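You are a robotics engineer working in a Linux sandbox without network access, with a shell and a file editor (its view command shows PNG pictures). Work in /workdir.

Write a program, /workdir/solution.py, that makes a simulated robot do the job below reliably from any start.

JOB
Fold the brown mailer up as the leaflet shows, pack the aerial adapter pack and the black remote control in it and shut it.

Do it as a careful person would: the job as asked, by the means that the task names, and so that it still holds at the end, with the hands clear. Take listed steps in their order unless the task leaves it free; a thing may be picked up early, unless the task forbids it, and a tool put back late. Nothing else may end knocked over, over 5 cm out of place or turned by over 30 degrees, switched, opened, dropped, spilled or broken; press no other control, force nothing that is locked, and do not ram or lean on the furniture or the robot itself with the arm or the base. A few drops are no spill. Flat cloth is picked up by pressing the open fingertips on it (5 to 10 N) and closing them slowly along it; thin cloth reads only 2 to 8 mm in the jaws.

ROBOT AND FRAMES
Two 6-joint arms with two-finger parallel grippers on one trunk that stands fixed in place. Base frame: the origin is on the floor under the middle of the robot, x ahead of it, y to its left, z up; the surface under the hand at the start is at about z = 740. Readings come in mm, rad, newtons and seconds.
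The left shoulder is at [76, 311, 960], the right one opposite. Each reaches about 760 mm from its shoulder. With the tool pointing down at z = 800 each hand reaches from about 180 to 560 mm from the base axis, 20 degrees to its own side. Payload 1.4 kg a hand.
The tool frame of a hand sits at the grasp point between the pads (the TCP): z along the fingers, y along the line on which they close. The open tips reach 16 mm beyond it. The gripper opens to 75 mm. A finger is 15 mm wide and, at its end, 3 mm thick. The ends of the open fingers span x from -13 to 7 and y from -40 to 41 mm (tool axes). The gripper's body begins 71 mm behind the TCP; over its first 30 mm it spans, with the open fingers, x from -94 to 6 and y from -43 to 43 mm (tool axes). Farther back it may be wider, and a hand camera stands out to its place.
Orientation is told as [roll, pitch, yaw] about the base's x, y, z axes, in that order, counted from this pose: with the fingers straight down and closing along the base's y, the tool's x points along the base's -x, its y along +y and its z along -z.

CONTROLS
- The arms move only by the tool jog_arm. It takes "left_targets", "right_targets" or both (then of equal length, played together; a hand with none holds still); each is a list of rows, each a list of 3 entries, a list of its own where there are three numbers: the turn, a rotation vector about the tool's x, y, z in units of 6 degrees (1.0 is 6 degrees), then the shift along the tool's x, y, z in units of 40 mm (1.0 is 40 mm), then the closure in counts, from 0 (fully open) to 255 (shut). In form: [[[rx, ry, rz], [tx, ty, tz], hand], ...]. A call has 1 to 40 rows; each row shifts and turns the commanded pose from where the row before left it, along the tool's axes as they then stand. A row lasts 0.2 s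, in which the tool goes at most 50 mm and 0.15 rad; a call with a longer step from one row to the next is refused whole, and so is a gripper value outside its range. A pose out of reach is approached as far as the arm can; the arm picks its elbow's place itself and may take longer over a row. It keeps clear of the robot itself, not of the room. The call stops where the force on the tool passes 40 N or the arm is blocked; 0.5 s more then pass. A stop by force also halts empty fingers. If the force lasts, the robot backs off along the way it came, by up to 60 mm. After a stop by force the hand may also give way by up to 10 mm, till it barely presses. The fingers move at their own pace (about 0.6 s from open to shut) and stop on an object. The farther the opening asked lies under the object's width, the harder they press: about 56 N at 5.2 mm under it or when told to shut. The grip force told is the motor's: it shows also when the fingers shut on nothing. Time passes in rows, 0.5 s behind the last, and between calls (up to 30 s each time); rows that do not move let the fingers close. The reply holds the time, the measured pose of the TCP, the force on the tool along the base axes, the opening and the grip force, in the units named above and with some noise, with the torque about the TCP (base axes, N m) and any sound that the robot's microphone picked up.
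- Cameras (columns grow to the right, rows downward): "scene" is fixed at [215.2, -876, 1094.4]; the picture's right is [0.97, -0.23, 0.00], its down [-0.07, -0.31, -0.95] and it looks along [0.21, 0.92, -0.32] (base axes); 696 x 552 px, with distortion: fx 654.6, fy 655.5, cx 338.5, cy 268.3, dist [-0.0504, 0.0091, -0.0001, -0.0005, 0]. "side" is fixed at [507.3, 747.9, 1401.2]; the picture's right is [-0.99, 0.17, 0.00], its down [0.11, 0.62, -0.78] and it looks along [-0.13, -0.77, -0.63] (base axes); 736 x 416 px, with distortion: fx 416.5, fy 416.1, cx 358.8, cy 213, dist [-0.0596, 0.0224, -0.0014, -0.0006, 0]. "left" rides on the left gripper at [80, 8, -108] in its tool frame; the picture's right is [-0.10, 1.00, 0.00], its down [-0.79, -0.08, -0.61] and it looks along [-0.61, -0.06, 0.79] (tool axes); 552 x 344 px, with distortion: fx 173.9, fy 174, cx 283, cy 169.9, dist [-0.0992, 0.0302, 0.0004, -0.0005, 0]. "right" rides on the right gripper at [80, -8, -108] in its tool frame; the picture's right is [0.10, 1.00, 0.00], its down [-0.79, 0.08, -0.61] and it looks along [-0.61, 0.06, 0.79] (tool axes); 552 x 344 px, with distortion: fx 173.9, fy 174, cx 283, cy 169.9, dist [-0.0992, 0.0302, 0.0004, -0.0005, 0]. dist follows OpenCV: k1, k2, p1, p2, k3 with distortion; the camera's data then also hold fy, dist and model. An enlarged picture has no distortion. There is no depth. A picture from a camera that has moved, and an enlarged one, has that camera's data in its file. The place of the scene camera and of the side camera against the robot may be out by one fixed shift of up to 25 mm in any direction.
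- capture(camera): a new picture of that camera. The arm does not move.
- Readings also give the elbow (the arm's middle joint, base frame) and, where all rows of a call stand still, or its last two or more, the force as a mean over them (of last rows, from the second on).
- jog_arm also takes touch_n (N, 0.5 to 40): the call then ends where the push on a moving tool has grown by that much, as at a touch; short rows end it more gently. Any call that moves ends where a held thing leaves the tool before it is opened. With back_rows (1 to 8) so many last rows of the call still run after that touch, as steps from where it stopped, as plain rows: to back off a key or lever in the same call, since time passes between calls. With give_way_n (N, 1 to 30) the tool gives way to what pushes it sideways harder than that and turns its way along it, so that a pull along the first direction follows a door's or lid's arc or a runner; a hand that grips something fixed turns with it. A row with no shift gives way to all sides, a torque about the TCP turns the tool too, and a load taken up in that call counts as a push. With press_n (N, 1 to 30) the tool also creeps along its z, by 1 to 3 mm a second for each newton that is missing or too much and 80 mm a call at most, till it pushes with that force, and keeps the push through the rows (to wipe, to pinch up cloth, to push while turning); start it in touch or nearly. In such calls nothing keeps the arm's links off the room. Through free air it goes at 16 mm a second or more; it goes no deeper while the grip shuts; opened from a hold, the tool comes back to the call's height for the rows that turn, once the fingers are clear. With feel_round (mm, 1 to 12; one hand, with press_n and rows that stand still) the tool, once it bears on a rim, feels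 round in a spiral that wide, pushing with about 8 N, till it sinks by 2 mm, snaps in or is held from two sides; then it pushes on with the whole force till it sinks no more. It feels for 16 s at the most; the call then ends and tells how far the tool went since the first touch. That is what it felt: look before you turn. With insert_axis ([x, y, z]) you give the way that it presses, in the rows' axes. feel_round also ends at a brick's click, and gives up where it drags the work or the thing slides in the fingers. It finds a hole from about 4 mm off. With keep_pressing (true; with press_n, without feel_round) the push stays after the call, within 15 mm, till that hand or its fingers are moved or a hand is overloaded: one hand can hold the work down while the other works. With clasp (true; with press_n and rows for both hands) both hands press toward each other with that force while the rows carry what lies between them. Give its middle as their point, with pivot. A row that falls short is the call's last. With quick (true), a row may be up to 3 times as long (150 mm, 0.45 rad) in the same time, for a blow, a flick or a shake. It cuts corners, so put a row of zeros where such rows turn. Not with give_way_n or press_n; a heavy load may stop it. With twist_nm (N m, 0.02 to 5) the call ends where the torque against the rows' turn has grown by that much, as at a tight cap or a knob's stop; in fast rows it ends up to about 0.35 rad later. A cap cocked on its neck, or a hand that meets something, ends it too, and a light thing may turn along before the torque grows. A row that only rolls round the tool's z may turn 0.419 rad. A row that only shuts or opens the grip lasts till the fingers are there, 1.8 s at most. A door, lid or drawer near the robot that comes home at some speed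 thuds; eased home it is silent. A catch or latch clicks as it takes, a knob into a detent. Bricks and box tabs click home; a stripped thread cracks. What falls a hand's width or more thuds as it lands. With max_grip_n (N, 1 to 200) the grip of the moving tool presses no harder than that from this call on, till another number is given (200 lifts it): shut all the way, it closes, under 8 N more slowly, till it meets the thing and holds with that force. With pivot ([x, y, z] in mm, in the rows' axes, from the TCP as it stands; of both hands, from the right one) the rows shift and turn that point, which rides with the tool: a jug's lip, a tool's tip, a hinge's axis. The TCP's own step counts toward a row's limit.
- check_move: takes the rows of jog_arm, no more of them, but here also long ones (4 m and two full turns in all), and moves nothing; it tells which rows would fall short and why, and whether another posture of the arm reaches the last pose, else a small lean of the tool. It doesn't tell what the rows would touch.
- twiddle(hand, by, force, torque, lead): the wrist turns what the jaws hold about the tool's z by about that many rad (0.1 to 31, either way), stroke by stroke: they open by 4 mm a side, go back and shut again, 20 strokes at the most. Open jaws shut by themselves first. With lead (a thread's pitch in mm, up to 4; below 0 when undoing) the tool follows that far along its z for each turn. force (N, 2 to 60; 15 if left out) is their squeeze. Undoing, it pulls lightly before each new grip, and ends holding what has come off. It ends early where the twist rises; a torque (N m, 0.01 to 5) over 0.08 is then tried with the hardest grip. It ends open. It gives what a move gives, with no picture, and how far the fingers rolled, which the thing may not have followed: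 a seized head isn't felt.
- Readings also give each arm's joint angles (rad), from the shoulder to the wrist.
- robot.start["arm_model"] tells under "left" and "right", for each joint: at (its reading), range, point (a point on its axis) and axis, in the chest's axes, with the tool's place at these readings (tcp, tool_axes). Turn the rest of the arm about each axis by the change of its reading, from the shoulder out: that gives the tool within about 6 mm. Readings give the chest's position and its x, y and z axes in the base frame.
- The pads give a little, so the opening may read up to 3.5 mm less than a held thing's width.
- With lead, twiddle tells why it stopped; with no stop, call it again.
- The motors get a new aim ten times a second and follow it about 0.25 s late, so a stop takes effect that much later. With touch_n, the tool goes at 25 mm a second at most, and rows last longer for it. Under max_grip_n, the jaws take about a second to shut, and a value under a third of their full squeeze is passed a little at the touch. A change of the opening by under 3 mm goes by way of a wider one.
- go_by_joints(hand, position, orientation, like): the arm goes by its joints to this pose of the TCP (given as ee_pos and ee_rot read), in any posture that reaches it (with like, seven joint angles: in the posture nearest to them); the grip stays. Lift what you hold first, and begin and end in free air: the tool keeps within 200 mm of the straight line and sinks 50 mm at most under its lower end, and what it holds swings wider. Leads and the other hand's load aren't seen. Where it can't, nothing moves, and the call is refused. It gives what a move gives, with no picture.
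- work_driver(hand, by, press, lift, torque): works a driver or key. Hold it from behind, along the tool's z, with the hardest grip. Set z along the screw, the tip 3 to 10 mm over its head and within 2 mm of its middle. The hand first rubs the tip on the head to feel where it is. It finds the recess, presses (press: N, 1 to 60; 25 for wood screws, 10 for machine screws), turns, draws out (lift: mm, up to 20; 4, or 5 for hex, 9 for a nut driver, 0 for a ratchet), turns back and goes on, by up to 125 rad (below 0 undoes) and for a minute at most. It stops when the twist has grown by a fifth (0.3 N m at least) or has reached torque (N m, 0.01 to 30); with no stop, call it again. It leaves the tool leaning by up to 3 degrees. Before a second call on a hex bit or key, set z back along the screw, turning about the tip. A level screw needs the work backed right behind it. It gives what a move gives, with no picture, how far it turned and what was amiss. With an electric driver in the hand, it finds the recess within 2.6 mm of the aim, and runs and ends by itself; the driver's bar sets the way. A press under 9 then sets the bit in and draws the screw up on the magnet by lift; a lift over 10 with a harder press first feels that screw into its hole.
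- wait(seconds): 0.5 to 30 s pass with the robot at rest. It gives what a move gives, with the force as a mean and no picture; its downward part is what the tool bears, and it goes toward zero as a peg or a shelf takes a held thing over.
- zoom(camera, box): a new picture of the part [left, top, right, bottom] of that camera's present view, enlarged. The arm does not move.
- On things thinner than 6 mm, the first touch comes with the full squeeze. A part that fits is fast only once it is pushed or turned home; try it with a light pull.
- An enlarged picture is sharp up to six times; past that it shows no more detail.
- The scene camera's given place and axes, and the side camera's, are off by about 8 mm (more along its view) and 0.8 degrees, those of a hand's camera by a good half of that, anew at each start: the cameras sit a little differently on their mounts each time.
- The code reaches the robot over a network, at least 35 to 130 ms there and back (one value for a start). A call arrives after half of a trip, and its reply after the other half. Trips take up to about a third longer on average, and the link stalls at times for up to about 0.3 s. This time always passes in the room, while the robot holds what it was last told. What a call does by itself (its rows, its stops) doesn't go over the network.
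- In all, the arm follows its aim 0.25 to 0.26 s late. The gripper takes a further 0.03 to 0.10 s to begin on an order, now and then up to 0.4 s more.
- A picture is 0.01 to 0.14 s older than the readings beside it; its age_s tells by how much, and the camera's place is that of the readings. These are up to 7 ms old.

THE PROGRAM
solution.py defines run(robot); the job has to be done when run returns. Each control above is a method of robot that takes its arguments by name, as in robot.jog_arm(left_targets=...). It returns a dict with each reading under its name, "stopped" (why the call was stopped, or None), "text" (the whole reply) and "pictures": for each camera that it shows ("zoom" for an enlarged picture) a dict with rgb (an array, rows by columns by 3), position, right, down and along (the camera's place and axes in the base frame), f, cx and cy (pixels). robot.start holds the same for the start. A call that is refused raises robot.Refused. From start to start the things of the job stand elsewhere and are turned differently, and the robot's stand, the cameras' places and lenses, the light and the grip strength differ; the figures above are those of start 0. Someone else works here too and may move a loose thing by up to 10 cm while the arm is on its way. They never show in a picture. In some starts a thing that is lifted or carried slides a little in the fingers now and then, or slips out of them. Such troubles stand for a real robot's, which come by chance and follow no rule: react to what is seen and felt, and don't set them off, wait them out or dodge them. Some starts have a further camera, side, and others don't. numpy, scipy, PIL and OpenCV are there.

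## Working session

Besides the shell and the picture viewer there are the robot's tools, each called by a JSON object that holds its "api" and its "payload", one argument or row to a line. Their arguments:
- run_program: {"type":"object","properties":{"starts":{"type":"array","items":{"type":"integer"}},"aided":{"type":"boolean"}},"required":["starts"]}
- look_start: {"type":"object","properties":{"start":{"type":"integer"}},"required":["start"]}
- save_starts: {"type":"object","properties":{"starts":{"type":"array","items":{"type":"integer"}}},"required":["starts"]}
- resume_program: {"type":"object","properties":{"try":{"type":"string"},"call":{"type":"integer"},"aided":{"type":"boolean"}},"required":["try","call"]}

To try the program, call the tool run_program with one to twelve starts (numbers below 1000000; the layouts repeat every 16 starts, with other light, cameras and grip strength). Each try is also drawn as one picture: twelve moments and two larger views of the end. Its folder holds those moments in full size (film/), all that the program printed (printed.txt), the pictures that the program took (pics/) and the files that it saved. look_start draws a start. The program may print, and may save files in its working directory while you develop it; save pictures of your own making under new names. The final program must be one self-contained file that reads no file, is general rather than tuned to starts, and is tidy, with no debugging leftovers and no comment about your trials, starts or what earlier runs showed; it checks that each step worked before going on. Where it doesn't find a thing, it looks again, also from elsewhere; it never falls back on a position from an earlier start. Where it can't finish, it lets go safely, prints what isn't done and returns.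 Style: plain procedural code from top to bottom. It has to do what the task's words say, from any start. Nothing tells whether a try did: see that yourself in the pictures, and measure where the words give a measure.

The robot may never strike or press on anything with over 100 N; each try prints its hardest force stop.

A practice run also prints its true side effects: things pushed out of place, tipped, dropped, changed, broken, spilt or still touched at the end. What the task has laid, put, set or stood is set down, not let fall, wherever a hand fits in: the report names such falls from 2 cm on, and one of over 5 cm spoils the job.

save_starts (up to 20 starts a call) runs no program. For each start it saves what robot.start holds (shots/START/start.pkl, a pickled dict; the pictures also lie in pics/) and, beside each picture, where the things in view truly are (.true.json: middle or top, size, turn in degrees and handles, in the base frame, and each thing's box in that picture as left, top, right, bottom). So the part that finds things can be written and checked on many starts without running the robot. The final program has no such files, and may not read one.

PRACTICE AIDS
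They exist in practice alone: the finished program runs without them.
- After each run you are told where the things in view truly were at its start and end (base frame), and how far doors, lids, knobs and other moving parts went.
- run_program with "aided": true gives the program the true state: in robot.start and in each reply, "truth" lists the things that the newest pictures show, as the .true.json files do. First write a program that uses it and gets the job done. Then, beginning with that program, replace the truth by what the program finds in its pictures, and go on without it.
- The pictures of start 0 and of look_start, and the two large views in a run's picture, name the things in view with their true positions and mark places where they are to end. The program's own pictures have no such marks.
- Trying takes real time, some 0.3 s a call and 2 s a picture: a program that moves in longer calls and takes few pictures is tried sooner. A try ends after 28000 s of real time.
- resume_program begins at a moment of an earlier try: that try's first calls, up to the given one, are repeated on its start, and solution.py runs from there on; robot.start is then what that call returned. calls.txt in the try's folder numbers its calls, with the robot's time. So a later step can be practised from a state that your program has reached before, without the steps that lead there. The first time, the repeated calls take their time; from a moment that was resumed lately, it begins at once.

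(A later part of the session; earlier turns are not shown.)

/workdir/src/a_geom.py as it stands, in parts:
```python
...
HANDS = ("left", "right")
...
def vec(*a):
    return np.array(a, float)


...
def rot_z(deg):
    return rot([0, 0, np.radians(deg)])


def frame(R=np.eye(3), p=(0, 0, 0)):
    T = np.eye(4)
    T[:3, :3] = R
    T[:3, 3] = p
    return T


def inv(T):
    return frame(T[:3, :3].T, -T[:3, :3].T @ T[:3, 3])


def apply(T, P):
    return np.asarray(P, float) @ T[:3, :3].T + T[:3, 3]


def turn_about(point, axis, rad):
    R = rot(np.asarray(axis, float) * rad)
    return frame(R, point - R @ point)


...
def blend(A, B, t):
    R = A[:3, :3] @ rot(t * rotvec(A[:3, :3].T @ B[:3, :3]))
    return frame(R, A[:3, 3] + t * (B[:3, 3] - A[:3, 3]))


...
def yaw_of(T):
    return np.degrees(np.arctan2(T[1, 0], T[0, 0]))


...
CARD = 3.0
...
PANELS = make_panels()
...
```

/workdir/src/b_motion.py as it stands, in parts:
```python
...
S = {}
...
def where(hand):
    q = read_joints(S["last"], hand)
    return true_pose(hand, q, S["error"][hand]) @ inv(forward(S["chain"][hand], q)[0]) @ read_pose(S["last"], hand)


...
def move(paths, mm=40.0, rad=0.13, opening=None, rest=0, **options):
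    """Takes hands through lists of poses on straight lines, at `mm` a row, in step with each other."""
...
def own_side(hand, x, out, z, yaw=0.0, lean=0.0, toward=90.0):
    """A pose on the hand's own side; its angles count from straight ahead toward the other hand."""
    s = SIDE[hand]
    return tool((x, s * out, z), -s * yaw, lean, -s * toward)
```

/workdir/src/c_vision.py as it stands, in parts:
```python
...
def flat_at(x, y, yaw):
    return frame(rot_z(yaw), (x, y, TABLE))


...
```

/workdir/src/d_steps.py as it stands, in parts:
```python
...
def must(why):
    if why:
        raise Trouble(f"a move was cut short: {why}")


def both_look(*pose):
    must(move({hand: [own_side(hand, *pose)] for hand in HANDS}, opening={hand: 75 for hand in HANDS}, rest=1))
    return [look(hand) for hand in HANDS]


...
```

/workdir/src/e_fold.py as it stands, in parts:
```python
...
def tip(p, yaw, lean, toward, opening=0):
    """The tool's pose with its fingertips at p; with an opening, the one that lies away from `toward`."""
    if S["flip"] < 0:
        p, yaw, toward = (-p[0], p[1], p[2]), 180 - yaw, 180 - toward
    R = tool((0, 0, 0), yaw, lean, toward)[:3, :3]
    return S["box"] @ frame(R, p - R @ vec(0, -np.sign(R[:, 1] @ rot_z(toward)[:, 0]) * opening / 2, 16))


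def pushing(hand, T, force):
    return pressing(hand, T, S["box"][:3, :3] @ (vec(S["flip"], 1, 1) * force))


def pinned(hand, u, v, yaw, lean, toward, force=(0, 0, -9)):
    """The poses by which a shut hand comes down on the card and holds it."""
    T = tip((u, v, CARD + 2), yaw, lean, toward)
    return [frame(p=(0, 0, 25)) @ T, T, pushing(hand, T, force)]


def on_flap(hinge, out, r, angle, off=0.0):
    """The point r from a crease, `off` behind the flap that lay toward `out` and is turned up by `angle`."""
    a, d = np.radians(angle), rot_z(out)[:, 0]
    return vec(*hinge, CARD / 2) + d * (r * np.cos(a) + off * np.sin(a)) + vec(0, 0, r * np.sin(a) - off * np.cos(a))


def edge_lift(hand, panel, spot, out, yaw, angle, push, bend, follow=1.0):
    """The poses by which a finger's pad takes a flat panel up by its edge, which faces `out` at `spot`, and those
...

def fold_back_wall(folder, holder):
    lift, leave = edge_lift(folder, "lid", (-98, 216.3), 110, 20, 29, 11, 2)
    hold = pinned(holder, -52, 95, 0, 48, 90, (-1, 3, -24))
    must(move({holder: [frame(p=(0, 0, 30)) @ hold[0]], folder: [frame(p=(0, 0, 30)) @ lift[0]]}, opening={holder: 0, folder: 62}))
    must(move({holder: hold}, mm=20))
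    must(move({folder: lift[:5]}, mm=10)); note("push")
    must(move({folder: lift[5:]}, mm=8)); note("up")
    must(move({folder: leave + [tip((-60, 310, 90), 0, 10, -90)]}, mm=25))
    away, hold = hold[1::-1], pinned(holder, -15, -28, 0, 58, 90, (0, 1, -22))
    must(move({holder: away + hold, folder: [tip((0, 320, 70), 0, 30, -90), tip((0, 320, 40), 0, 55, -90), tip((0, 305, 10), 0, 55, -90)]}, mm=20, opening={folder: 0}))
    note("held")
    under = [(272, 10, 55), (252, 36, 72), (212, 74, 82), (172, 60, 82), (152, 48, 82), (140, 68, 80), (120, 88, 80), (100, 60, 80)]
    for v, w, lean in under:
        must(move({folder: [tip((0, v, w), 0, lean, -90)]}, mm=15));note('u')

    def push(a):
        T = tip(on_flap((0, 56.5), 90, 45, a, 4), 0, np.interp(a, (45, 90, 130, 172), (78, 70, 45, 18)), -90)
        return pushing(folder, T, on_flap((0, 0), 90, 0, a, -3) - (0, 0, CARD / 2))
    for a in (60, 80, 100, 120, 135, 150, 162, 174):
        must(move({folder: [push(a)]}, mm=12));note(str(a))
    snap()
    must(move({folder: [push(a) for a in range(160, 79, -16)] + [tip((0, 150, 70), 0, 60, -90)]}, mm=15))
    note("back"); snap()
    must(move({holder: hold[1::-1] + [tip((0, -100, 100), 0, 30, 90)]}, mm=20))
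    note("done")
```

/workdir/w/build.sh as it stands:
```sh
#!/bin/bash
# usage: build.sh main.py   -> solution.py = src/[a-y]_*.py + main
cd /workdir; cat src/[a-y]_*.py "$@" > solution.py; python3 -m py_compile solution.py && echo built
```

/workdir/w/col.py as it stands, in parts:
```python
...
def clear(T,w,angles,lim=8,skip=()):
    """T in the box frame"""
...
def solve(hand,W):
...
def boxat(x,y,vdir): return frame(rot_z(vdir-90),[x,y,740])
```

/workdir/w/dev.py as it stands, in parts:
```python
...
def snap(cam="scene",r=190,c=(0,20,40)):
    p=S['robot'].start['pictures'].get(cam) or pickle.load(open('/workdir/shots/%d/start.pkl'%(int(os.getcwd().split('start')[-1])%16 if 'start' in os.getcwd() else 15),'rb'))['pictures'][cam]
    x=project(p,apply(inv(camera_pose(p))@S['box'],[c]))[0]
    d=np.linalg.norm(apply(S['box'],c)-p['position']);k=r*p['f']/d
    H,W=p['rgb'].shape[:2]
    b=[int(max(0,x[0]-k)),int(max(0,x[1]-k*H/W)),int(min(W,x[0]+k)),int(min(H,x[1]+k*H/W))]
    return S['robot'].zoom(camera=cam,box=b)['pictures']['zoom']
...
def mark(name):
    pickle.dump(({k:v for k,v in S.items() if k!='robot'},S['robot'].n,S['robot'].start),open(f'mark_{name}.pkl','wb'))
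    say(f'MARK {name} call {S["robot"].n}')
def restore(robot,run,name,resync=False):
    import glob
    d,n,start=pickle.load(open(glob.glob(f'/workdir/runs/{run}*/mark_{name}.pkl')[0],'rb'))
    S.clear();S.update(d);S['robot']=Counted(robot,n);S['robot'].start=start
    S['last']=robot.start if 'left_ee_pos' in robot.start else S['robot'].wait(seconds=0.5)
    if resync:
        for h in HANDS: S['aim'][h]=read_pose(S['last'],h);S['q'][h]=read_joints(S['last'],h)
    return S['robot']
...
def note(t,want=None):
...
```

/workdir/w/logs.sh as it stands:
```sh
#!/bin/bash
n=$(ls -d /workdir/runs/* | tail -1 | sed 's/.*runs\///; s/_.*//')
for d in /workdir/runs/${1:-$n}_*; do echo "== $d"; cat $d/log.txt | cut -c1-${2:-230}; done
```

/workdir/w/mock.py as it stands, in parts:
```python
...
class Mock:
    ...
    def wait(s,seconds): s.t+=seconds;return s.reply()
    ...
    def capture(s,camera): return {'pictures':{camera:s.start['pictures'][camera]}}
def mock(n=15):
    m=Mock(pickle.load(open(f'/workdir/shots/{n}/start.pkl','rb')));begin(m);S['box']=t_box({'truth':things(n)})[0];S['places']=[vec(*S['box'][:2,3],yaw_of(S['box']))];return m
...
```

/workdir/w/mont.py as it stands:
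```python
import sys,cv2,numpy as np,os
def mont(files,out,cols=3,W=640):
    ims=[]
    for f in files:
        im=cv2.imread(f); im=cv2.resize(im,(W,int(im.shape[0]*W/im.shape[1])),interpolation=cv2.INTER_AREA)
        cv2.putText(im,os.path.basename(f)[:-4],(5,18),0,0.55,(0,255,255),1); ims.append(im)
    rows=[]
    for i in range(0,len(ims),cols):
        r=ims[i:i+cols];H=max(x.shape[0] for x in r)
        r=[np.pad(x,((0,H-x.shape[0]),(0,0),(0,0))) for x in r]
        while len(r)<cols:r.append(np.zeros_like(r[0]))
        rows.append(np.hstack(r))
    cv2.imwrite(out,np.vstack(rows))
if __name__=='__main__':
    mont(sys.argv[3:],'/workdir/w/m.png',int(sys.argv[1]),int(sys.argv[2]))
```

```bash
cd /workdir
cat > w/e12.py <<'E'
def fold_front_wall(folder, holder):
    def tilting(a):
        return tip(apply(turn_about(vec(0, 56.5, 0), vec(-1, 0, 0), np.radians(a)), (0, 12, 205)) + (0, 60, 0), 0, 0, 0)
    def tilting(a):
        return tip(apply(turn_about(vec(0, 56.5, 0), vec(-1, 0, 0), np.radians(a)), (0, 72, 205)), 0, 0, 0)
    must(move({holder: [tip((0, 190, 150), 0, 30, -90), tip((0, 150, 255), 0, 0, 0), tip((0, 30, 255), 0, 0, 0), tip((0, 30, 205), 0, 0, 0)],
               folder: [tip((25, -170, 60), 0, 55, 90)]}, opening={holder: 0, folder: 0}));note('over')
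    must(move({holder: [tilting(a) for a in (0, 12, 24)]}, mm=10));note('tilt');snap()
    must(move({folder: [tip((25, -150, 14), 0, 60, 90), tip((25, -100, 12), 0, 60, 90)]}, mm=15));note('under')
    hold = pinned(holder, -55, 15, 0, 12, 0, (0, -1, -24))
    must(move({holder: [tilting(12), tilting(0), tip((0, 20, 205), 0, 0, 0)]}, mm=10));note('down');snap()
    must(move({holder: [frame(p=(0,0,60))@hold[0]]+hold}, mm=15));note('held')
    def push(a):
        T = tip(on_flap((25, -56.5), -90, 45, a, 4), 0, np.interp(a, (20, 60, 90, 140), (62, 70, 65, 42)), 90)
        return pushing(folder, T, on_flap((0, 0), -90, 0, a, -4) - (0, 0, CARD / 2))
    for a in (30, 45, 60, 80, 100, 120, 135, 148, 158):
        must(move({folder: [push(a)]}, mm=12));note(str(a))
    snap()
    must(move({folder: [push(a) for a in range(144, 79, -16)] + [tip((25, -130, 70), 0, 55, 90)]}, mm=15))
    note("front"); snap()
    must(move({holder: hold[1::-1] + [tip((-30, 0, 100), 0, 5, 0)]}, mm=20))
    note("done")
def main(robot):
    robot=restore(robot,'041','back')
    L,R=HANDS
    robot.capture(camera='side')
    fold_front_wall(R,L);mark('front')
E
cat > w/t11.py <<'E'
exec(open('/workdir/w/col.py').read());exec(open('/workdir/w/mock.py').read())
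exec(open('/workdir/w/e12.py').read())
for x0 in (350,400):
  for s in (1,-1):
    m=mock();S['box']=flat_at(x0,-83*s,90*s-90);S['flip']=s;print(x0,s)
    both_look(350,140,900,0)
    try:
        n=note;note=lambda *a:None
        fold_back_wall(*HANDS[::s]);note=n;m.worst={}
        fold_front_wall(*HANDS[::-s])
    except Trouble as e: print('   TROUBLE',e)
    break
E
python3 w/t11.py; w/build.sh w/dev.py w/e12.py
```

```text
350 1
   TROUBLE the left hand does not reach [ 350.   67. 1011.]
400 1
   TROUBLE the left hand does not reach [ 400.   67. 1011.]
built
```

```bash
cd /workdir && cat > w/t12.py <<'E'
exec(open('/workdir/w/col.py').read())
print(np.degrees(S['chain']['left']['range']).T)
S['flip']=1
for x0 in (350,400):
  S['box']=flat_at(x0,-83,0)
  for p in ((0,150,255),(0,30,255),(0,30,205),(0,160,175)):
    o=[]
    for lean,tw in ((0,0),(15,-90),(30,-90),(15,0),(30,0),(45,0),(30,-45)):
        k,q,j=solve('left',tip(p,0,lean,tw));o.append(f"{lean}/{tw}:"+(f"miss{k[0]:.0f}" if k[0]>.5 else f"{-k[1]:.0f}")+f"(j{j})")
    print(x0,p,*o)
E
python3 w/t12.py
```

```text
[[-148.  -88.    2.  -88.    2. -118.]
 [ 173.  118.  175.   88.  178.  118.]]
350 (0, 150, 255) 0/0:miss26(j4) 15/-90:10(j4) 30/-90:22(j4) 15/0:13(j4) 30/0:29(j4) 45/0:46(j4) 30/-45:39(j4)
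350 (0, 30, 255) 0/0:miss84(j4) 15/-90:miss4(j4) 30/-90:24(j4) 15/0:miss73(j4) 30/0:16(j4) 45/0:34(j4) 30/-45:37(j4)
350 (0, 30, 205) 0/0:miss104(j4) 15/-90:15(j4) 30/-90:36(j4) 15/0:11(j4) 30/0:28(j4) 45/0:45(j4) 30/-45:48(j4)
350 (0, 160, 175) 0/0:16(j4) 15/-90:28(j4) 30/-90:39(j4) 15/0:32(j4) 30/0:48(j4) 45/0:50(j3) 30/-45:57(j4)
400 (0, 150, 255) 0/0:miss92(j4) 15/-90:2(j4) 30/-90:16(j4) 15/0:9(j4) 30/0:30(j4) 45/0:49(j4) 30/-45:37(j4)
400 (0, 30, 255) 0/0:miss83(j4) 15/-90:miss41(j3) 30/-90:14(j4) 15/0:miss44(j4) 30/0:12(j4) 45/0:36(j4) 30/-45:33(j4)
400 (0, 30, 205) 0/0:miss48(j4) 15/-90:miss9(j4) 30/-90:27(j4) 15/0:miss18(j4) 30/0:26(j4) 45/0:47(j4) 30/-45:45(j4)
400 (0, 160, 175) 0/0:9(j4) 15/-90:22(j4) 30/-90:33(j4) 15/0:30(j4) 30/0:48(j4) 45/0:57(j3) 30/-45:55(j4)
```

```bash
cd /workdir && python3 - <<'E'
s=open('w/e12.py').read()
s=s.replace("""    def tilting(a):
        return tip(apply(turn_about(vec(0, 56.5, 0), vec(-1, 0, 0), np.radians(a)), (0, 12, 205)) + (0, 60, 0), 0, 0, 0)
""","")
s=s.replace("(0, 72, 205)), 0, 0, 0)","(0, 72, 205)), 0, 35, 0)")
s=s.replace("tip((0, 150, 255), 0, 0, 0), tip((0, 30, 255), 0, 0, 0), tip((0, 30, 205), 0, 0, 0)","tip((0, 150, 250), 0, 35, 0), tip((0, 30, 250), 0, 35, 0), tip((0, 30, 205), 0, 35, 0)")
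s=s.replace("tip((0, 20, 205), 0, 0, 0)","tip((0, 5, 205), 0, 35, 0)")
open('w/e12.py','w').write(s)
E
python3 w/t11.py; w/build.sh w/dev.py w/e12.py
```

```text
350 1
   over t=50 
   tilt t=54 
   under t=56 
   down t=60 
   held t=65 bodyz=12 cam=-24 minx=136
   30 t=66 
   45 t=67 
   60 t=68 
   80 t=69 
   100 t=70 
   120 t=71 
   135 t=72 gap=44
   148 t=73 gap=44
   158 t=73 gap=47
   front t=76 gap=43
   done t=79 cam=-19 minx=141
400 1
   over t=50 
   tilt t=53 
   under t=56 
   down t=60 
   held t=65 bodyz=3
   30 t=66 
   45 t=67 
   60 t=68 
   80 t=69 
   100 t=70 
   120 t=71 
   135 t=72 gap=44
   148 t=72 gap=42
   158 t=73 gap=44
   front t=76 gap=42
   done t=79 joint_l=11
built
```

{"api": "resume_program", "payload": {
  "try": "041_start15",
  "call": 79,
  "aided": true
}}

```text
start 15: the program ran to its end; ended at 165 s after 21 calls; force stops 0; side effects: none; picture: runs/042_start15/film.png
truly, at the start (base frame, mm): brown mailer middle [297.0, -20.0, 741.0], turned -88.0 degrees; aerial adapter pack middle [283.0, -416.0, 750.0], turned 65.0 degrees; brown mailer inside top [301.0, -20.0, 743.0], turned -88.0 degrees; black remote control middle [354.0, 287.0, 749.0], turned -84.0 degrees; brown mailer right inner wall middle [306.0, -214.0, 741.0], turned to 0.0 degrees (shut 90.0, open 0.0); brown mailer right wall top middle [304.0, -179.0, 741.0], turned to 0.0 degrees (shut 90.0, open 0.0); brown mailer right outer wall middle [303.0, -145.0, 741.0], turned to -0.0 degrees (shut 90.0, open 0.0); brown mailer left outer wall middle [292.0, 105.0, 741.0], turned to -0.0 degrees (shut 90.0, open 0.0); brown mailer left wall top middle [290.0, 140.0, 741.0], turned to 0.0 degrees (shut 90.0, open 0.0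); brown mailer right back ear middle [389.0, -131.0, 741.0], turned to 0.0 degrees (shut 90.0, open 0.0); brown mailer left back ear middle [379.0, 99.0, 741.0], turned to 0.0 degrees (shut 90.0, open 0.0); brown mailer left inner wall middle [289.0, 174.0, 741.0], turned to 0.0 degrees (shut 90.0, open 0.0); brown mailer right front ear middle [216.0, -138.0, 741.0], turned to -0.0 degrees (shut 90.0, open 0.0); brown mailer left front ear middle [206.0, 91.0, 741.0], turned to -0.0 degrees (shut 90.0, open 0.0); brown mailer back wall middle [385.0, -16.0, 741.0], turned to -0.0 degrees (shut 90.0, open 0.0); brown mailer left lid wing middle [467.0, 93.0, 741.0], turned to 0.0 degrees (shut 90.0, open 0.0)
truly, at the end (base frame, mm): brown mailer middle [384.0, -86.0, 741.0], turned -10.0 degrees; aerial adapter pack middle [283.0, -416.0, 750.0], turned 65.0 degrees; brown mailer inside top [385.0, -82.0, 743.0], turned -10.0 degrees; black remote control middle [354.0, 287.0, 749.0], turned -84.0 degrees; brown mailer front wall middle [373.0, -151.0, 771.0], turned to 72.3 degrees (shut 90.0, open 0.0); brown mailer lid middle [401.0, 11.0, 851.0], turned to 10.7 degrees (shut 90.0, open 0.0); brown mailer back wall middle [396.0, -17.0, 770.0], turned to 63.7 degrees (shut 90.0, open 0.0); brown mailer left lid wing middle [297.0, 29.0, 851.0], turned to 0.8 degrees (shut 90.0, open 0.0); brown mailer right front ear middle [486.0, -171.0, 770.0], turned to -0.9 degrees (shut 90.0, open 0.0); brown mailer left front ear middle [259.0, -132.0, 770.0], turned to -0.9 degrees (shut 90.0, open 0.0); brown mailer left back ear middle [283.0, 3.0, 768.0], turned to -1.7 degrees (shut 90.0, open 0.0); brown mailer left outer wall middle [261.0, -65.0, 742.0], turned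 to 0.1 degrees (shut 90.0, open 0.0); brown mailer tuck flap middle [405.0, 33.0, 931.0], turned to -0.4 degrees (shut 90.0, open 0.0); brown mailer left wall top middle [226.0, -59.0, 742.0], turned to -0.0 degrees (shut 90.0, open 0.0); brown mailer right lid wing middle [504.0, -6.0, 851.0], turned to 0.1 degrees (shut 90.0, open 0.0); brown mailer right back ear middle [509.0, -36.0, 768.0], turned to -1.7 degrees (shut 90.0, open 0.0)
truly, parts that move: brown mailer right inner wall turns from 90 (shut) to 0 (open) degrees: 0 at the start, 0 to 0 on the way, -0 at the end; brown mailer right wall top turns from 90 (shut) to 0 (open) degrees: 0 at the start, 0 to 0 on the way, -0 at the end; brown mailer right outer wall turns from 90 (shut) to 0 (open) degrees: -0 at the start, -0 to 0.3 on the way, 0 at the end; brown mailer left outer wall turns from 90 (shut) to 0 (open) degrees: -0 at the start, -0 to 0.9 on the way, 0.1 at the end; brown mailer left wall top turns from 90 (shut) to 0 (open) degrees: 0 at the start, 0 to 0 on the way, -0 at the end; brown mailer right back ear turns from 90 (shut) to 0 (open) degrees: 0 at the start, -13.4 to 0.2 on the way, -1.7 at the end; brown mailer left back ear turns from 90 (shut) to 0 (open) degrees: 0 at the start, -13.4 to 0.2 on the way, -1.7 at the end; brown mailer left inner wall turns from 90 (shut) to 0 (open) degrees: 0 at the start, 0 to 0 on the way, -0 at the end
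```

```bash
cd /workdir && w/logs.sh; cd runs/042_start15; python3 /workdir/w/mont.py 2 600 $(ls pics/*zoom.png | tail -4)
```

```text
== /workdir/runs/042_start15
over t=136 L[0 28 208]F[1 0 1]w0 R[26 -170  64]F[-1 1 1]w0 off0,0,-0,z0,t0 back=77 lid=11
tilt t=139 L[0 150 179]F[0 0 1]w0 R[27 -170  64]F[-1 0 0]w0 off1,1,-0,z11,t10 back=64 lid=11
under t=142 L[0 150 179]F[1 0 0]w0 R[26 -102  13]F[1 0 -1]w0 off1,1,-0,z11,t10 back=64 lid=11
down t=146 L[1  3 207]F[-3 4 -1]w0 R[26 -101  13]F[0 0 -1]w0 off0,1,-0,z9,t9 back=64 lid=11
held t=151 L[-58 12  2]F[0 0 28]w0 R[26 -104  8]F[1 -1 -3]w0 off1,1,-0,z0,t0 back=64 front=17 lid=11
30 t=152 L[-58 12  2]F[1 1 28]w0 R[25 -96 24]F[0 -1 -5]w0 off1,1,-0,z0,t0 back=64 front=32 lid=11
45 t=153 L[-58 12  2]F[1 1 26]w0 R[25 -92 29]F[2 -5 -2]w0 off1,1,-0,z0,t0 back=64 front=37 lid=11
60 t=153 L[-58 12  2]F[0 0 28]w0 R[25 -85 36]F[-3 -2 -2]w0 off1,1,-0,z0,t0 back=64 front=48 lid=11
80 t=154 L[-58 13  2]F[1 0 27]w0 R[28 -70 43]F[0 -5 -2]w0 off1,2,-0,z0,t0 back=64 front=70 lid=11
100 t=156 L[-58 13  2]F[0 0 28]w0 R[28 -52 46]F[0 -4 -1]w0 off1,2,-0,z0,t0 back=64 front=92 lid=11
120 t=157 L[-58 13  2]F[0 0 27]w0 R[28 -37 42]F[0 -4 2]w0 off1,2,-0,z0,t0 back=64 front=113 lid=11
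135 t=158 L[-58 13  2]F[1 1 28]w0 R[28 -27 37]F[1 -3 2]w0 off1,2,-0,z0,t0 back=64 front=127 lid=11
148 t=158 L[-58 13  2]F[0 1 27]w0 R[28 -22 33]F[-1 -4 5]w0 off1,2,-0,z0,t0 back=64 front=135 lid=11
158 t=159 L[-58 13  2]F[1 1 28]w0 R[29 -21 30]F[-2 -5 8]w0 off1,2,-0,z0,t0 back=64 front=138 frontE+=-7 frontE-=-7 lid=11
front t=162 L[-58 13  2]F[1 1 27]w0 R[24 -128  72]F[-1 1 0]w0 off1,2,-0,z0,t0 back=64 front=72 lid=11
done t=165 L[-29 -3 103]F[-3 4 -1]w0 R[24 -128  72]F[-1 0 0]w0 off1,2,-0,z0,t0 back=64 front=72 lid=11
MARK front call 69
```

View /workdir/w/m.png

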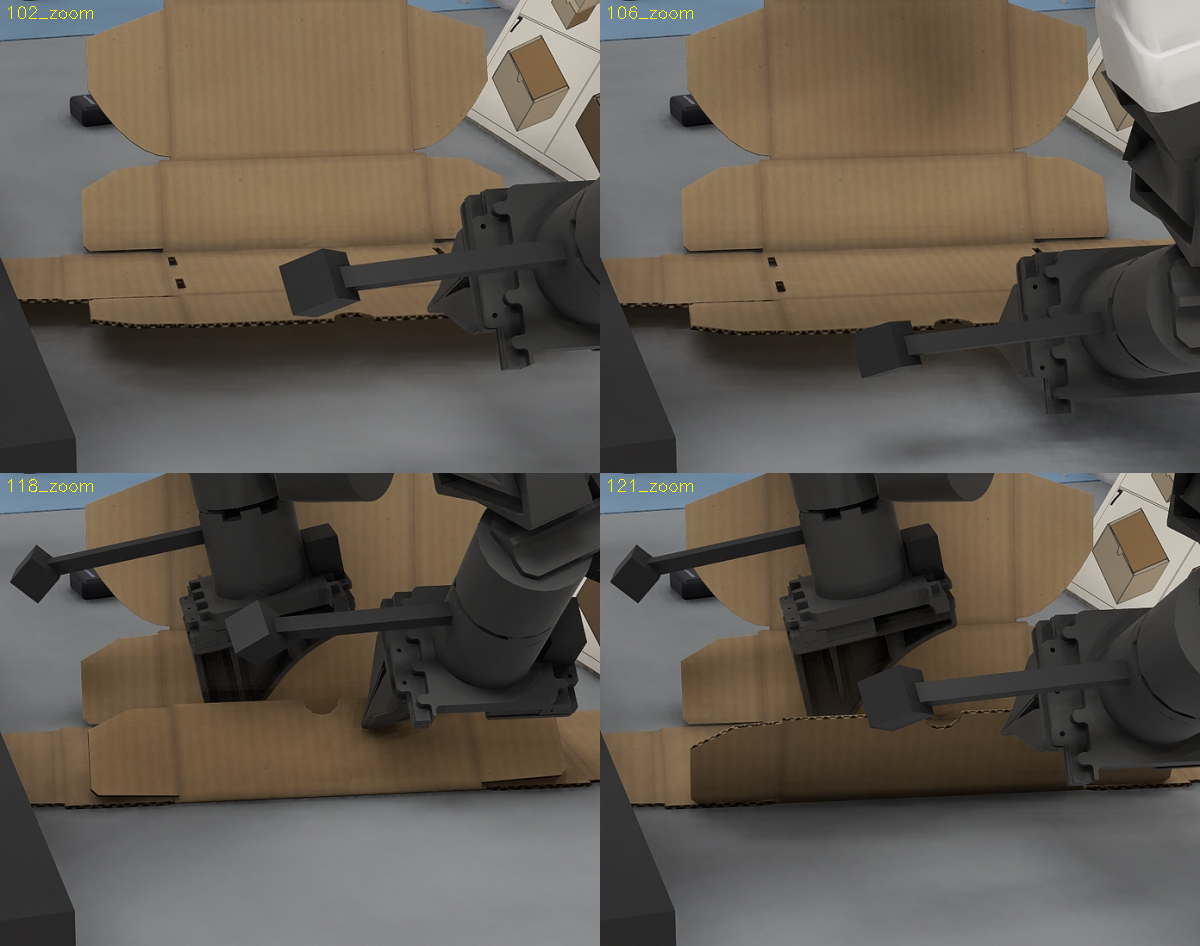

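```bash
cd /workdir && tail -2 runs/042_start15/calls.txt; cat > w/e13.py <<'E'
def main(robot):
    robot=restore(robot,'042','front')
    holder,folder=HANDS
    robot.capture(camera='side')
    hold = pinned(holder, -50, 25, 0, 8, 0, (0, -1, -20))
    must(move({holder: hold}, mm=15));note('held')
    def push(a,f=None):
        T = tip(on_flap((35, -56.5), -90, 47, a, 4), 0, np.interp(a, (20, 60, 90, 140, 175), (62, 70, 65, 42, 25)), 90)
        return pushing(folder, T, on_flap((0, 0), -90, 0, a, -(f or np.interp(a,(128,145),(4,16)))) - (0, 0, CARD / 2))
    must(move({folder: [push(a) for a in (70,90,110,128)]}, mm=12));note('128')
    for a in (140,150,160,170):
        must(move({folder: [push(a)]}, mm=12));note(str(a))
    must(move({folder: [push(172,24)]}, mm=12));note('24')
    snap()
    must(move({folder: [push(a,1) for a in range(160, 79, -16)] + [tip((25, -130, 70), 0, 55, 90)]}, mm=15))
    note("front"); snap()
    must(move({holder: hold[1::-1] + [tip((-30, 0, 100), 0, 5, 0)]}, mm=20))
    note("done");mark('front')
E
w/build.sh w/dev.py w/e13.py
```

```text
99 162.3 s zoom
100 165.4 s jog_arm
built
```

{"api": "resume_program", "payload": {
  "try": "042_start15",
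  "call": 100,
  "aided": true
}}

```text
start 15: the program ran to its end; ended at 185 s after 12 calls; force stops 0; side effects: none; picture: runs/043_start15/film.png
truly, at the start (base frame, mm): brown mailer middle [297.0, -20.0, 741.0], turned -88.0 degrees; aerial adapter pack middle [283.0, -416.0, 750.0], turned 65.0 degrees; brown mailer inside top [301.0, -20.0, 743.0], turned -88.0 degrees; black remote control middle [354.0, 287.0, 749.0], turned -84.0 degrees; brown mailer right inner wall middle [306.0, -214.0, 741.0], turned to 0.0 degrees (shut 90.0, open 0.0); brown mailer right wall top middle [304.0, -179.0, 741.0], turned to 0.0 degrees (shut 90.0, open 0.0); brown mailer right outer wall middle [303.0, -145.0, 741.0], turned to -0.0 degrees (shut 90.0, open 0.0); brown mailer left outer wall middle [292.0, 105.0, 741.0], turned to -0.0 degrees (shut 90.0, open 0.0); brown mailer left wall top middle [290.0, 140.0, 741.0], turned to 0.0 degrees (shut 90.0, open 0.0); brown mailer right back ear middle [389.0, -131.0, 741.0], turned to 0.0 degrees (shut 90.0, open 0.0); brown mailer left back ear middle [379.0, 99.0, 741.0], turned to 0.0 degrees (shut 90.0, open 0.0); brown mailer left inner wall middle [289.0, 174.0, 741.0], turned to 0.0 degrees (shut 90.0, open 0.0); brown mailer right front ear middle [216.0, -138.0, 741.0], turned to -0.0 degrees (shut 90.0, open 0.0); brown mailer left front ear middle [206.0, 91.0, 741.0], turned to -0.0 degrees (shut 90.0, open 0.0); brown mailer back wall middle [385.0, -16.0, 741.0], turned to -0.0 degrees (shut 90.0, open 0.0); brown mailer left lid wing middle [467.0, 93.0, 741.0], turned to 0.0 degrees (shut 90.0, open 0.0)
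truly, at the end (base frame, mm): brown mailer middle [384.0, -86.0, 741.0], turned -10.0 degrees; aerial adapter pack middle [283.0, -416.0, 750.0], turned 65.0 degrees; black remote control middle [354.0, 287.0, 749.0], turned -84.0 degrees; brown mailer front wall middle [375.0, -141.0, 773.0], turned to 91.0 degrees (shut 90.0, open 0.0); brown mailer lid middle [401.0, 12.0, 851.0], turned to 10.7 degrees (shut 90.0, open 0.0); brown mailer back wall middle [396.0, -17.0, 770.0], turned to 63.7 degrees (shut 90.0, open 0.0); brown mailer right front ear middle [480.0, -175.0, 772.0], turned to -39.4 degrees (shut 90.0, open 0.0); brown mailer left lid wing middle [297.0, 29.0, 851.0], turned to 0.8 degrees (shut 90.0, open 0.0); brown mailer left front ear middle [264.0, -139.0, 772.0], turned to -39.4 degrees (shut 90.0, open 0.0); brown mailer left back ear middle [283.0, 3.0, 768.0], turned to -1.6 degrees (shut 90.0, open 0.0); brown mailer tuck flap middle [404.0, 34.0, 931.0], turned to -0.4 degrees (shut 90.0, open 0.0); brown mailer left outer wall middle [261.0, -65.0, 742.0], turned to 0.1 degrees (shut 90.0, open 0.0); brown mailer right lid wing middle [504.0, -6.0, 851.0], turned to 0.1 degrees (shut 90.0, open 0.0); brown mailer left wall top middle [226.0, -59.0, 742.0], turned to -0.0 degrees (shut 90.0, open 0.0); brown mailer right back ear middle [509.0, -36.0, 768.0], turned to -1.6 degrees (shut 90.0, open 0.0); brown mailer right outer wall middle [507.0, -107.0, 742.0], turned to 0.0 degrees (shut 90.0, open 0.0)
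truly, parts that move: brown mailer right inner wall turns from 90 (shut) to 0 (open) degrees: 0 at the start, 0 to 0 on the way, -0 at the end; brown mailer right wall top turns from 90 (shut) to 0 (open) degrees: 0 at the start, 0 to 0 on the way, -0 at the end; brown mailer right outer wall turns from 90 (shut) to 0 (open) degrees: -0 at the start, -0 to -0 on the way, 0 at the end; brown mailer left outer wall turns from 90 (shut) to 0 (open) degrees: -0 at the start, -0 to 0.9 on the way, 0.1 at the end; brown mailer left wall top turns from 90 (shut) to 0 (open) degrees: 0 at the start, 0 to 0 on the way, -0 at the end; brown mailer right back ear turns from 90 (shut) to 0 (open) degrees: 0 at the start, -1.7 to 0 on the way, -1.6 at the end; brown mailer left back ear turns from 90 (shut) to 0 (open) degrees: 0 at the start, -1.7 to 0 on the way, -1.6 at the end; brown mailer left inner wall turns from 90 (shut) to 0 (open) degrees: 0 at the start, 0 to 0 on the way, -0 at the end
```

```bash
cd /workdir; w/logs.sh; tail -1 $(ls -d runs/* | tail -1)/calls.txt
```

```text
== /workdir/runs/043_start15
held t=169 L[-50 23  3]F[2 1 24]w0 R[25 -128  72]F[0 0 0]w0 off1,2,-0,z0,t0 back=64 front=72 lid=11
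128 t=172 L[-50 23  3]F[1 1 23]w0 R[35 -25 45]F[0 -1 0]w0 off1,2,-0,z0,t0 back=64 front=124 lid=11
140 t=173 L[-50 23  3]F[1 0 23]w0 R[35 -16 34]F[-3 -4 7]w0 off1,2,-0,z0,t0 back=64 front=138 frontE+=-7 frontE-=-7 lid=11
150 t=174 L[-50 23  3]F[1 0 22]w0 R[35 -14 29]F[-1 -5 13]w0 off1,2,-0,z0,t0 back=64 front=144 frontE+=-19 frontE-=-19 lid=11
160 t=175 L[-50 23  3]F[0 0 23]w0 R[35 -12 26]F[1 -6 17]w0 off1,2,-0,z0,t0 back=64 front=149 frontE+=-32 frontE-=-32 lid=11
170 t=176 L[-50 23  3]F[1 2 25]w0 R[36 -9 18]F[0 -1 16]w0 off1,2,-0,z0,t0 back=64 front=158 frontE+=-66 frontE-=-66 lid=11
24 t=177 L[-50 23  3]F[0 1 23]w0 R[35 -9 13]F[0 -4 27]w0 off1,2,-0,z0,t0 back=64 front=162 frontE+=-79 frontE-=-79 lid=11
front t=182 L[-50 23  3]F[1 1 24]w0 R[24 -127  72]F[-1 1 0]w0 off1,2,-0,z0,t0 back=64 front=91 frontE+=-39 frontE-=-39 lid=11
done t=185 L[-27 -1 103]F[-1 1 -1]w0 R[24 -128  72]F[0 -1 0]w0 off1,2,-0,z0,t0 back=64 front=91 frontE+=-39 frontE-=-39 lid=11
MARK front call 81
112 184.7 s jog_arm
```

```bash
cd /workdir
cat > w/t13.py <<'E'
exec(open('/workdir/w/col.py').read())
import itertools
S['flip']=1;B=boxat(390,0,0);S['box']=np.eye(4)
def ear_pt(s,e,r=38,off=7,w=25):
    a=np.radians(e);return vec(90+r*np.cos(a)+off*np.sin(a),s*(56.5-r*np.sin(a)+off*np.cos(a)),w)
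for s,name in ((1,'back ear+'),(-1,'front ear+')):
  for e in (-40,0,45,90,130,165):
    ang={'back':88,'front':88,'lid':0,name:e,('front ear+' if s>0 else 'back ear+'):(-30 if s>0 else 88)}
    res=[]
    for yaw,lean,tw in itertools.product((0,20,40,60,90),(30,40,50,60),(130,155,180,205,230)):
        T=tip(ear_pt(s,e),yaw,lean,tw)
        k,q,j=solve('right',B@T)
        if k[0]>.5 or -k[1]<4: continue
        c=clear(T,0,ang,lim=25,skip=(name,))
        c={a:b for a,b in c.items() if not(a[0]=='f' and a[3:] in('table','outer+','floor','top+','inner+') and b>8)}
        ce=min([v for kk,v in clear(T,0,ang,lim=25,skip=[n for n in PANELS if n!=name]+['table']).items()]+[25])
        m=min(c.items(),key=lambda x:x[1]) if c else ('',25)
        res.append((min(m[1],20)+min(ce+2,0)*.5+min(-k[1],15)*.3,f"y{yaw} l{lean} t{tw} j{-k[1]:.0f} {m[0]}={m[1]:.0f} ear{ce:.0f}"))
    res.sort(reverse=True);print(name,e,' | '.join(r[1] for r in res[:4]))
E
time python3 w/t13.py
```

```text
back ear+ -40 y0 l40 t205 j24 =25 ear-14 | y20 l40 t205 j20 cam/wing+=23 ear-16 | y90 l30 t205 j16 cam/wing+=22 ear-20 | y60 l60 t155 j38 body/table=24 ear-20
back ear+ 0 y90 l60 t180 j28 =25 ear-1 | y90 l50 t180 j38 =25 ear-1 | y90 l40 t205 j17 body/wing+=25 ear-2 | y60 l40 t205 j20 =25 ear-1
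back ear+ 45 y90 l60 t180 j28 =25 ear-1 | y90 l60 t155 j39 =25 ear-1 | y90 l50 t180 j38 =25 ear-1 | y90 l50 t155 j48 =25 ear-1
back ear+ 90 y60 l60 t155 j41 body/inner+=22 ear1 | y60 l60 t130 j20 =25 ear-0 | y60 l50 t155 j45 body/wing+=25 ear1 | y60 l50 t130 j30 =25 ear-0
back ear+ 130 y60 l60 t130 j22 f+/wing+=21 ear4 | y40 l50 t130 j32 body/front ear+=18 ear3 | y40 l50 t155 j42 body/wing+=16 ear4 | y60 l60 t155 j43 f+/back=15 ear3
back ear+ 165 y20 l50 t130 j19 f+/back=11 ear3 | y40 l60 t130 j22 f+/back=9 ear3 | y20 l40 t130 j21 body/wing+=6 ear3 | y20 l50 t155 j21 body/wing+=3 ear2
front ear+ -40 y20 l30 t130 j16 =25 ear-15 | y20 l30 t155 j23 =25 ear-15 | y20 l40 t155 j18 =25 ear-15 | y20 l40 t180 j35 =25 ear-16
front ear+ 0 y20 l40 t155 j24 =25 ear-1 | y20 l30 t155 j28 =25 ear-1 | y20 l30 t130 j20 =25 ear-1 | y0 l40 t180 j22 =25 ear-1
front ear+ 45 y90 l60 t180 j28 =25 ear-1 | y90 l60 t155 j28 =25 ear1 | y90 l50 t180 j38 =25 ear-2 | y90 l50 t155 j32 =25 ear0
front ear+ 90 y20 l50 t130 j19 f-/front=21 ear-0 | y20 l40 t180 j36 f+/back ear+=20 ear0 | y20 l40 t155 j28 f+/back ear+=20 ear-0 | y20 l40 t130 j23 f-/front=20 ear-1
front ear+ 130 y0 l40 t180 j10 f+/back ear+=18 ear0 | y0 l30 t180 j7 f+/back ear+=18 ear-0 | y20 l40 t180 j30 f+/back ear+=15 ear-0 | y20 l30 t180 j28 f+/back ear+=14 ear-0
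front ear+ 165 y0 l40 t205 j13 f-/front=12 ear3 | y20 l30 t205 j28 f+/back ear+=11 ear1 | y0 l30 t230 j9 cyl/wing+=12 ear3 | y20 l40 t205 j33 f+/back ear+=8 ear1
real	2m22.496s
user	2m19.923s
sys	0m0.288s
```

```bash
cd /workdir && python3 - <<'E'
s=open('src/e_fold.py').read()
s=s[:s.index('def fold_back_wall')]
s+='''def bend_wall(hand, s, u, first, last, force):
    """Pushes the back wall (s = 1) or the front wall (s = -1) over so far that it springs back to upright."""
    def push(a, newtons):
        T = tip(on_flap((u, 56.5 * s), 90 * s, 46, a, 4), 0, np.interp(a, (20, 60, 90, 135, 175), (62, 72, 68, 44, 24)), -90 * s)
        return pushing(hand, T, on_flap((0, 0), 90 * s, 0, a, -newtons) - (0, 0, CARD / 2))
    path = [push(a, np.interp(a, (128, 146), (3.5, 16))) for a in np.linspace(first, last, 14)]
    must(move({hand: path + [push(last, force)]}, mm=12)); note("over")
    must(move({hand: [push(a, 0) for a in range(150, 69, -16)] + [tip((u, 135 * s, 60), 0, 60, -90 * s)]}, mm=18))


def fold_back_wall(folder, holder):
    lift, leave = edge_lift(folder, "lid", (-98, 216.3), 110, 20, 29, 11, 2)
    hold = pinned(holder, -52, 95, 0, 48, 90, (-1, 3, -24))
    must(move({holder: [frame(p=(0, 0, 30)) @ hold[0]], folder: [frame(p=(0, 0, 30)) @ lift[0]]}, opening={holder: 0, folder: 62}))
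    must(move({holder: hold}, mm=20))
    must(move({folder: lift[:5]}, mm=10)); note("push")
    must(move({folder: lift[5:]}, mm=8)); note("up")
    must(move({folder: leave + [tip((-60, 310, 90), 0, 10, -90)]}, mm=25))
    away, hold = hold[1::-1], pinned(holder, -15, -42, 0, 58, 90, (0, 1, -22))
    must(move({holder: away + hold, folder: [tip((0, 320, 70), 0, 30, -90), tip((0, 320, 40), 0, 55, -90), tip((0, 305, 10), 0, 55, -90)]},
              mm=20, opening={folder: 0}))
    note("held")
    under = [(272, 10, 55), (252, 36, 72), (212, 74, 82), (172, 60, 82), (152, 48, 82), (140, 68, 80), (120, 88, 80), (100, 60, 78)]
    must(move({folder: [tip((0, v, w), 0, lean, -90) for v, w, lean in under]}, mm=15)); note("under")
    bend_wall(folder, 1, 0, 60, 172, 22)
    must(move({holder: hold[1::-1] + [tip((0, -100, 80), 0, 50, 90)]}, mm=25))
    note("back")


def fold_front_wall(folder, holder):
    def tilting(a, v=70):
        return tip(apply(turn_about(vec(0, 56.5, 0), vec(-1, 0, 0), np.radians(a)), (0, v, 205)), 0, 35, 0)
    over = [tip((0, 200, 150), 0, 30, -90)] + [tip((0, v, w), 0, 35, 0) for v, w in ((160, 250), (20, 250), (20, 205))]
    must(move({holder: over, folder: [tip((30, -170, 60), 0, 55, 90)]}, opening={holder: 0, folder: 0})); note("over")
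    must(move({holder: [tilting(a) for a in (0, 14, 28)]}, mm=12)); note("tilt")
    must(move({folder: [tip((30, -150, 14), 0, 60, 90), tip((30, -100, 12), 0, 60, 90)]}, mm=15))
    hold = pinned(holder, -45, 24, 0, 6, 0, (0, -1, -25))
    must(move({holder: [tilting(14), tilting(0), tilting(0, 10), frame(p=(0, 0, 60)) @ hold[0]] + hold}, mm=15)); note("held")
    bend_wall(folder, -1, 35, 25, 170, 17)
    must(move({holder: hold[1::-1] + [tip((-30, 10, 110), 0, 15, 0)]}, mm=25))
    note("front")


def carry(hand, goal):
    """Slides the mailer to `goal` by its front wall."""
    grip = tip((-15, -56.5, 33), 0, 0, 0)
    up = frame(p=(0, 0, 55))
    must(move({hand: [up @ grip]}, opening={hand: 55}))
    must(move({hand: [grip]}, mm=20))
    must(move({hand: [grip]}, opening={hand: 0})); note("pinch")
    held = inv(S["box"]) @ where(hand)
    path = [frame(p=(0, 0, 2)) @ blend(S["box"], goal, t) @ inv(S["box"]) @ grip for t in np.linspace(0, 1, 6)]
    must(move({hand: path}, mm=20, rad=0.07))
    B = where(hand) @ inv(held)
    S["box"] = flat_at(*B[:2, 3], yaw_of(B)); note("carried")
    must(move({hand: [path[-1]]}, opening={hand: 45}))
    must(move({hand: [up @ path[-1]]}, mm=25))


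def turn_lid_away(front_hand, lid_hand, x):
    s = S["flip"]
    must(move({lid_hand: [own_side(lid_hand, 330, 150, 1000, 0, 35, 30), own_side(lid_hand, 330, 260, 960)]}))
    carry(front_hand, flat_at(x + 10, 10 * s, -90 + 40 * s))
    must(move({front_hand: [own_side(front_hand, 330, 230, 900)]}))
    carry(lid_hand, flat_at(x, 0, -90))
    must(move({lid_hand: [own_side(lid_hand, 330, 180, 900)]}))
    note("turned")


def fold_ears(folder, holder):
    """Folds both ears on the folder's side in, nearly flat against their walls."""
    hold = pinned(holder, -15, 0, 0, 35, 0, (0, 0, -20))
    must(move({holder: [frame(p=(0, 0, 70)) @ hold[0]] + hold, folder: [tip((200, 60, 110), 20, 45, 190)]}, mm=25, opening={holder: 0, folder: 0}))
    for s, towards in ((1, (208, 200, 160, 132)), (-1, (170, 170, 185, 208))):
        def at(e, r=38, off=7, w=25):
            u, v = rot_z(-e)[:2, :2] @ (r, off)
            return tip((90 + u, s * (56.5 + v), w), 20, 45, np.interp(e, (-40, 0, 90, 165), towards))
        must(move({folder: [at(-25, 100, 25, 50), at(-40, 55, 22)]}, mm=25)); note("behind")
        for e in (-40, 0, 45, 90, 130, 160, 185, 205):
            must(move({folder: [at(e - 20), at(e)]}, mm=12)); note(str(e))
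        snap()
        must(move({folder: [at(e) for e in (170, 140, 110, 80)] + [at(70, 50, 50, 40)]}, mm=15)); note("ear")
    must(move({holder: hold[1::-1] + [frame(p=(0, 0, 70)) @ hold[0]]}, mm=25))
'''
open('src/e_fold.py','w').write(s)
E
cat > w/e14.py <<'E'
def main(robot):
    robot=restore(robot,'020','sv',True);S['flip']=1
    L,R=HANDS
    S['box']=S['box']@frame(rot_z(1))
    robot.capture(camera='side')
    fold_back_wall(L,R);mark('back')
    robot.capture(camera='side')
    fold_front_wall(R,L);mark('front')
    turn_lid_away(R,L,390);robot.capture(camera='side');snap();robot.wait(seconds=0.5);mark('turned')
    fold_ears(R,L);note('ears');snap()
E
cat > w/t11.py <<'E'
exec(open('/workdir/w/col.py').read());exec(open('/workdir/w/mock.py').read())
for x0,s in ((400,1),(350,-1)):
    m=mock();S['box']=flat_at(x0,-83*s,90*s-90);S['flip']=s;print(x0,s)
    both_look(350,140,900,0)
    try:
        fold_back_wall(*HANDS[::s])
        fold_front_wall(*HANDS[::-s])
        turn_lid_away(*HANDS[::-s],390)
        fold_ears(*HANDS[::-s])
    except Trouble as e: print('   TROUBLE',e)
E
python3 w/t11.py | grep -v 't=[0-9]* $'; w/build.sh w/dev.py w/e14.py
```

```text
400 1
   push t=10 bodyz=-40
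   held t=22 bodyz=-39
   under t=27 joint_l=6
   over t=32 bodyz=-12
   back t=39 bodyz=-25
   held t=56 bodyz=-1
   over t=61 gap=27 joint_r=14
   front t=68 gap=37
   TROUBLE the right hand does not reach [ 516. -180.  801.]
350 -1
   push t=11 bodyz=-28 cam=-15 minx=145
   up t=13 gap=45
   held t=22 bodyz=-29 cam=-9 minx=151
   under t=27 joint_r=6
   over t=33 bodyz=1
   back t=39 bodyz=-18
   held t=57 bodyz=10 cam=2
   over t=61 gap=32 joint_l=14
   front t=68 cam=8 gap=40
   TROUBLE the left hand does not reach [516. 180. 801.]
built
```

```bash
cd /workdir && sed -i 's/pinned(holder, -45, 24, 0, 6, 0,/pinned(holder, -46, 25, 0, 8, 0,/; s/bend_wall(folder, -1, 35,/bend_wall(folder, -1, 45,/; s/tip((30, -170, 60)/tip((45, -170, 60)/; s/tip((30, -150, 14)/tip((45, -150, 14)/; s/tip((30, -100, 12)/tip((45, -100, 12)/; s/(1, (208, 200, 160, 132))/(1, (200, 195, 160, 132))/' src/e_fold.py && cat > w/t12.py <<'E'
exec(open('/workdir/w/col.py').read())
S['flip']=1
for x0 in (370,390):
  S['box']=flat_at(x0,0,-90)
  for p in ((170,121,50),(118,109,25),(118,95,25)):
    o=[]
    for yaw,lean,tw in ((20,45,205),(20,45,195),(20,45,185),(20,40,200),(20,35,200),(40,45,195)):
        k,q,j=solve('right',tip(p,yaw,lean,tw));o.append(f"{yaw}/{lean}/{tw}:"+(f"miss{k[0]:.0f}" if k[0]>.5 else f"{-k[1]:.0f}")+f"(j{j})")
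    print(x0,p,*o)
S['box']=np.eye(4)
for tw in (185,195,205):
  for p in ((118,109,25),(125,80,25),(128,63,25),(122,35,25)):
    print(tw,p,clear(tip(p,20,45,tw),0,{'back':80,'lid':0},lim=14,skip=('back ear+',)))
E
python3 w/t12.py
```

```text
370 (170, 121, 50) 20/45/205:miss2(j4) 20/45/195:18(j4) 20/45/185:34(j4) 20/40/200:14(j4) 20/35/200:18(j4) 40/45/195:14(j4)
370 (118, 109, 25) 20/45/205:14(j4) 20/45/195:31(j4) 20/45/185:43(j5) 20/40/200:26(j4) 20/35/200:29(j4) 40/45/195:28(j4)
370 (118, 95, 25) 20/45/205:19(j4) 20/45/195:35(j4) 20/45/185:43(j5) 20/40/200:30(j4) 20/35/200:33(j4) 40/45/195:32(j4)
390 (170, 121, 50) 20/45/205:miss72(j4) 20/45/195:11(j4) 20/45/185:29(j4) 20/40/200:6(j4) 20/35/200:11(j4) 40/45/195:4(j4)
390 (118, 109, 25) 20/45/205:4(j4) 20/45/195:25(j4) 20/45/185:43(j5) 20/40/200:20(j4) 20/35/200:23(j4) 40/45/195:21(j4)
390 (118, 95, 25) 20/45/205:12(j4) 20/45/195:30(j4) 20/45/185:43(j5) 20/40/200:25(j4) 20/35/200:27(j4) 40/45/195:26(j4)
185 (118, 109, 25) {'f-/table': np.float64(10.4)}
185 (125, 80, 25) {'f-/table': np.float64(10.4)}
185 (128, 63, 25) {'f-/table': np.float64(10.4)}
185 (122, 35, 25) {'f-/table': np.float64(10.4), 'f-/inner+': 8.8}
195 (118, 109, 25) {'f+/table': np.float64(13.2), 'f-/table': np.float64(11.6)}
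195 (125, 80, 25) {'f+/table': np.float64(13.2), 'f-/table': np.float64(11.6)}
195 (128, 63, 25) {'f+/table': np.float64(13.2), 'f-/table': np.float64(11.6)}
195 (122, 35, 25) {'f+/table': np.float64(13.2), 'f-/table': np.float64(11.6), 'f-/inner+': 9.9}
205 (118, 109, 25) {'f+/table': np.float64(11.6), 'f-/table': np.float64(13.2)}
205 (125, 80, 25) {'f+/table': np.float64(11.6), 'f-/table': np.float64(13.2)}
205 (128, 63, 25) {'f+/table': np.float64(11.6), 'f-/table': np.float64(13.2)}
205 (122, 35, 25) {'f+/table': np.float64(11.6), 'f-/table': np.float64(13.2), 'f-/inner+': 12.7, 'cam/wing+': 13.2}
```

```bash
cd /workdir && sed -i 's/(1, (200, 195, 160, 132))/(1, (190, 188, 160, 132))/; s/s \* (56.5 + v), w), 20, 45,/s * (56.5 + v), w), 20, 43,/' src/e_fold.py && python3 w/t11.py | grep -v 't=[0-9]* $' | tail -22; w/build.sh w/dev.py w/e14.py
```

```text
   under t=27 joint_l=6
   over t=32 bodyz=-12
   back t=39 bodyz=-25
   held t=57 bodyz=0
   over t=62 -maxx=-542 gap=39 joint_r=14
   front t=68 gap=49
   behind t=103 -maxx=-590 bodyz=7
   -40 t=104 -maxx=-570
   0 t=105 -maxx=-550
350 -1
   push t=11 bodyz=-28 cam=-15 minx=145
   up t=13 gap=45
   held t=22 bodyz=-29 cam=-9 minx=151
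   under t=27 joint_r=6
   over t=33 bodyz=1
   back t=39 bodyz=-18
   held t=57 bodyz=11 cam=-5 minx=156
   over t=61 gap=40 joint_l=14
   front t=68 cam=1
   behind t=102 -maxx=-592 bodyz=7
   -40 t=103 -maxx=-572
   0 t=105 -maxx=-552
built
```

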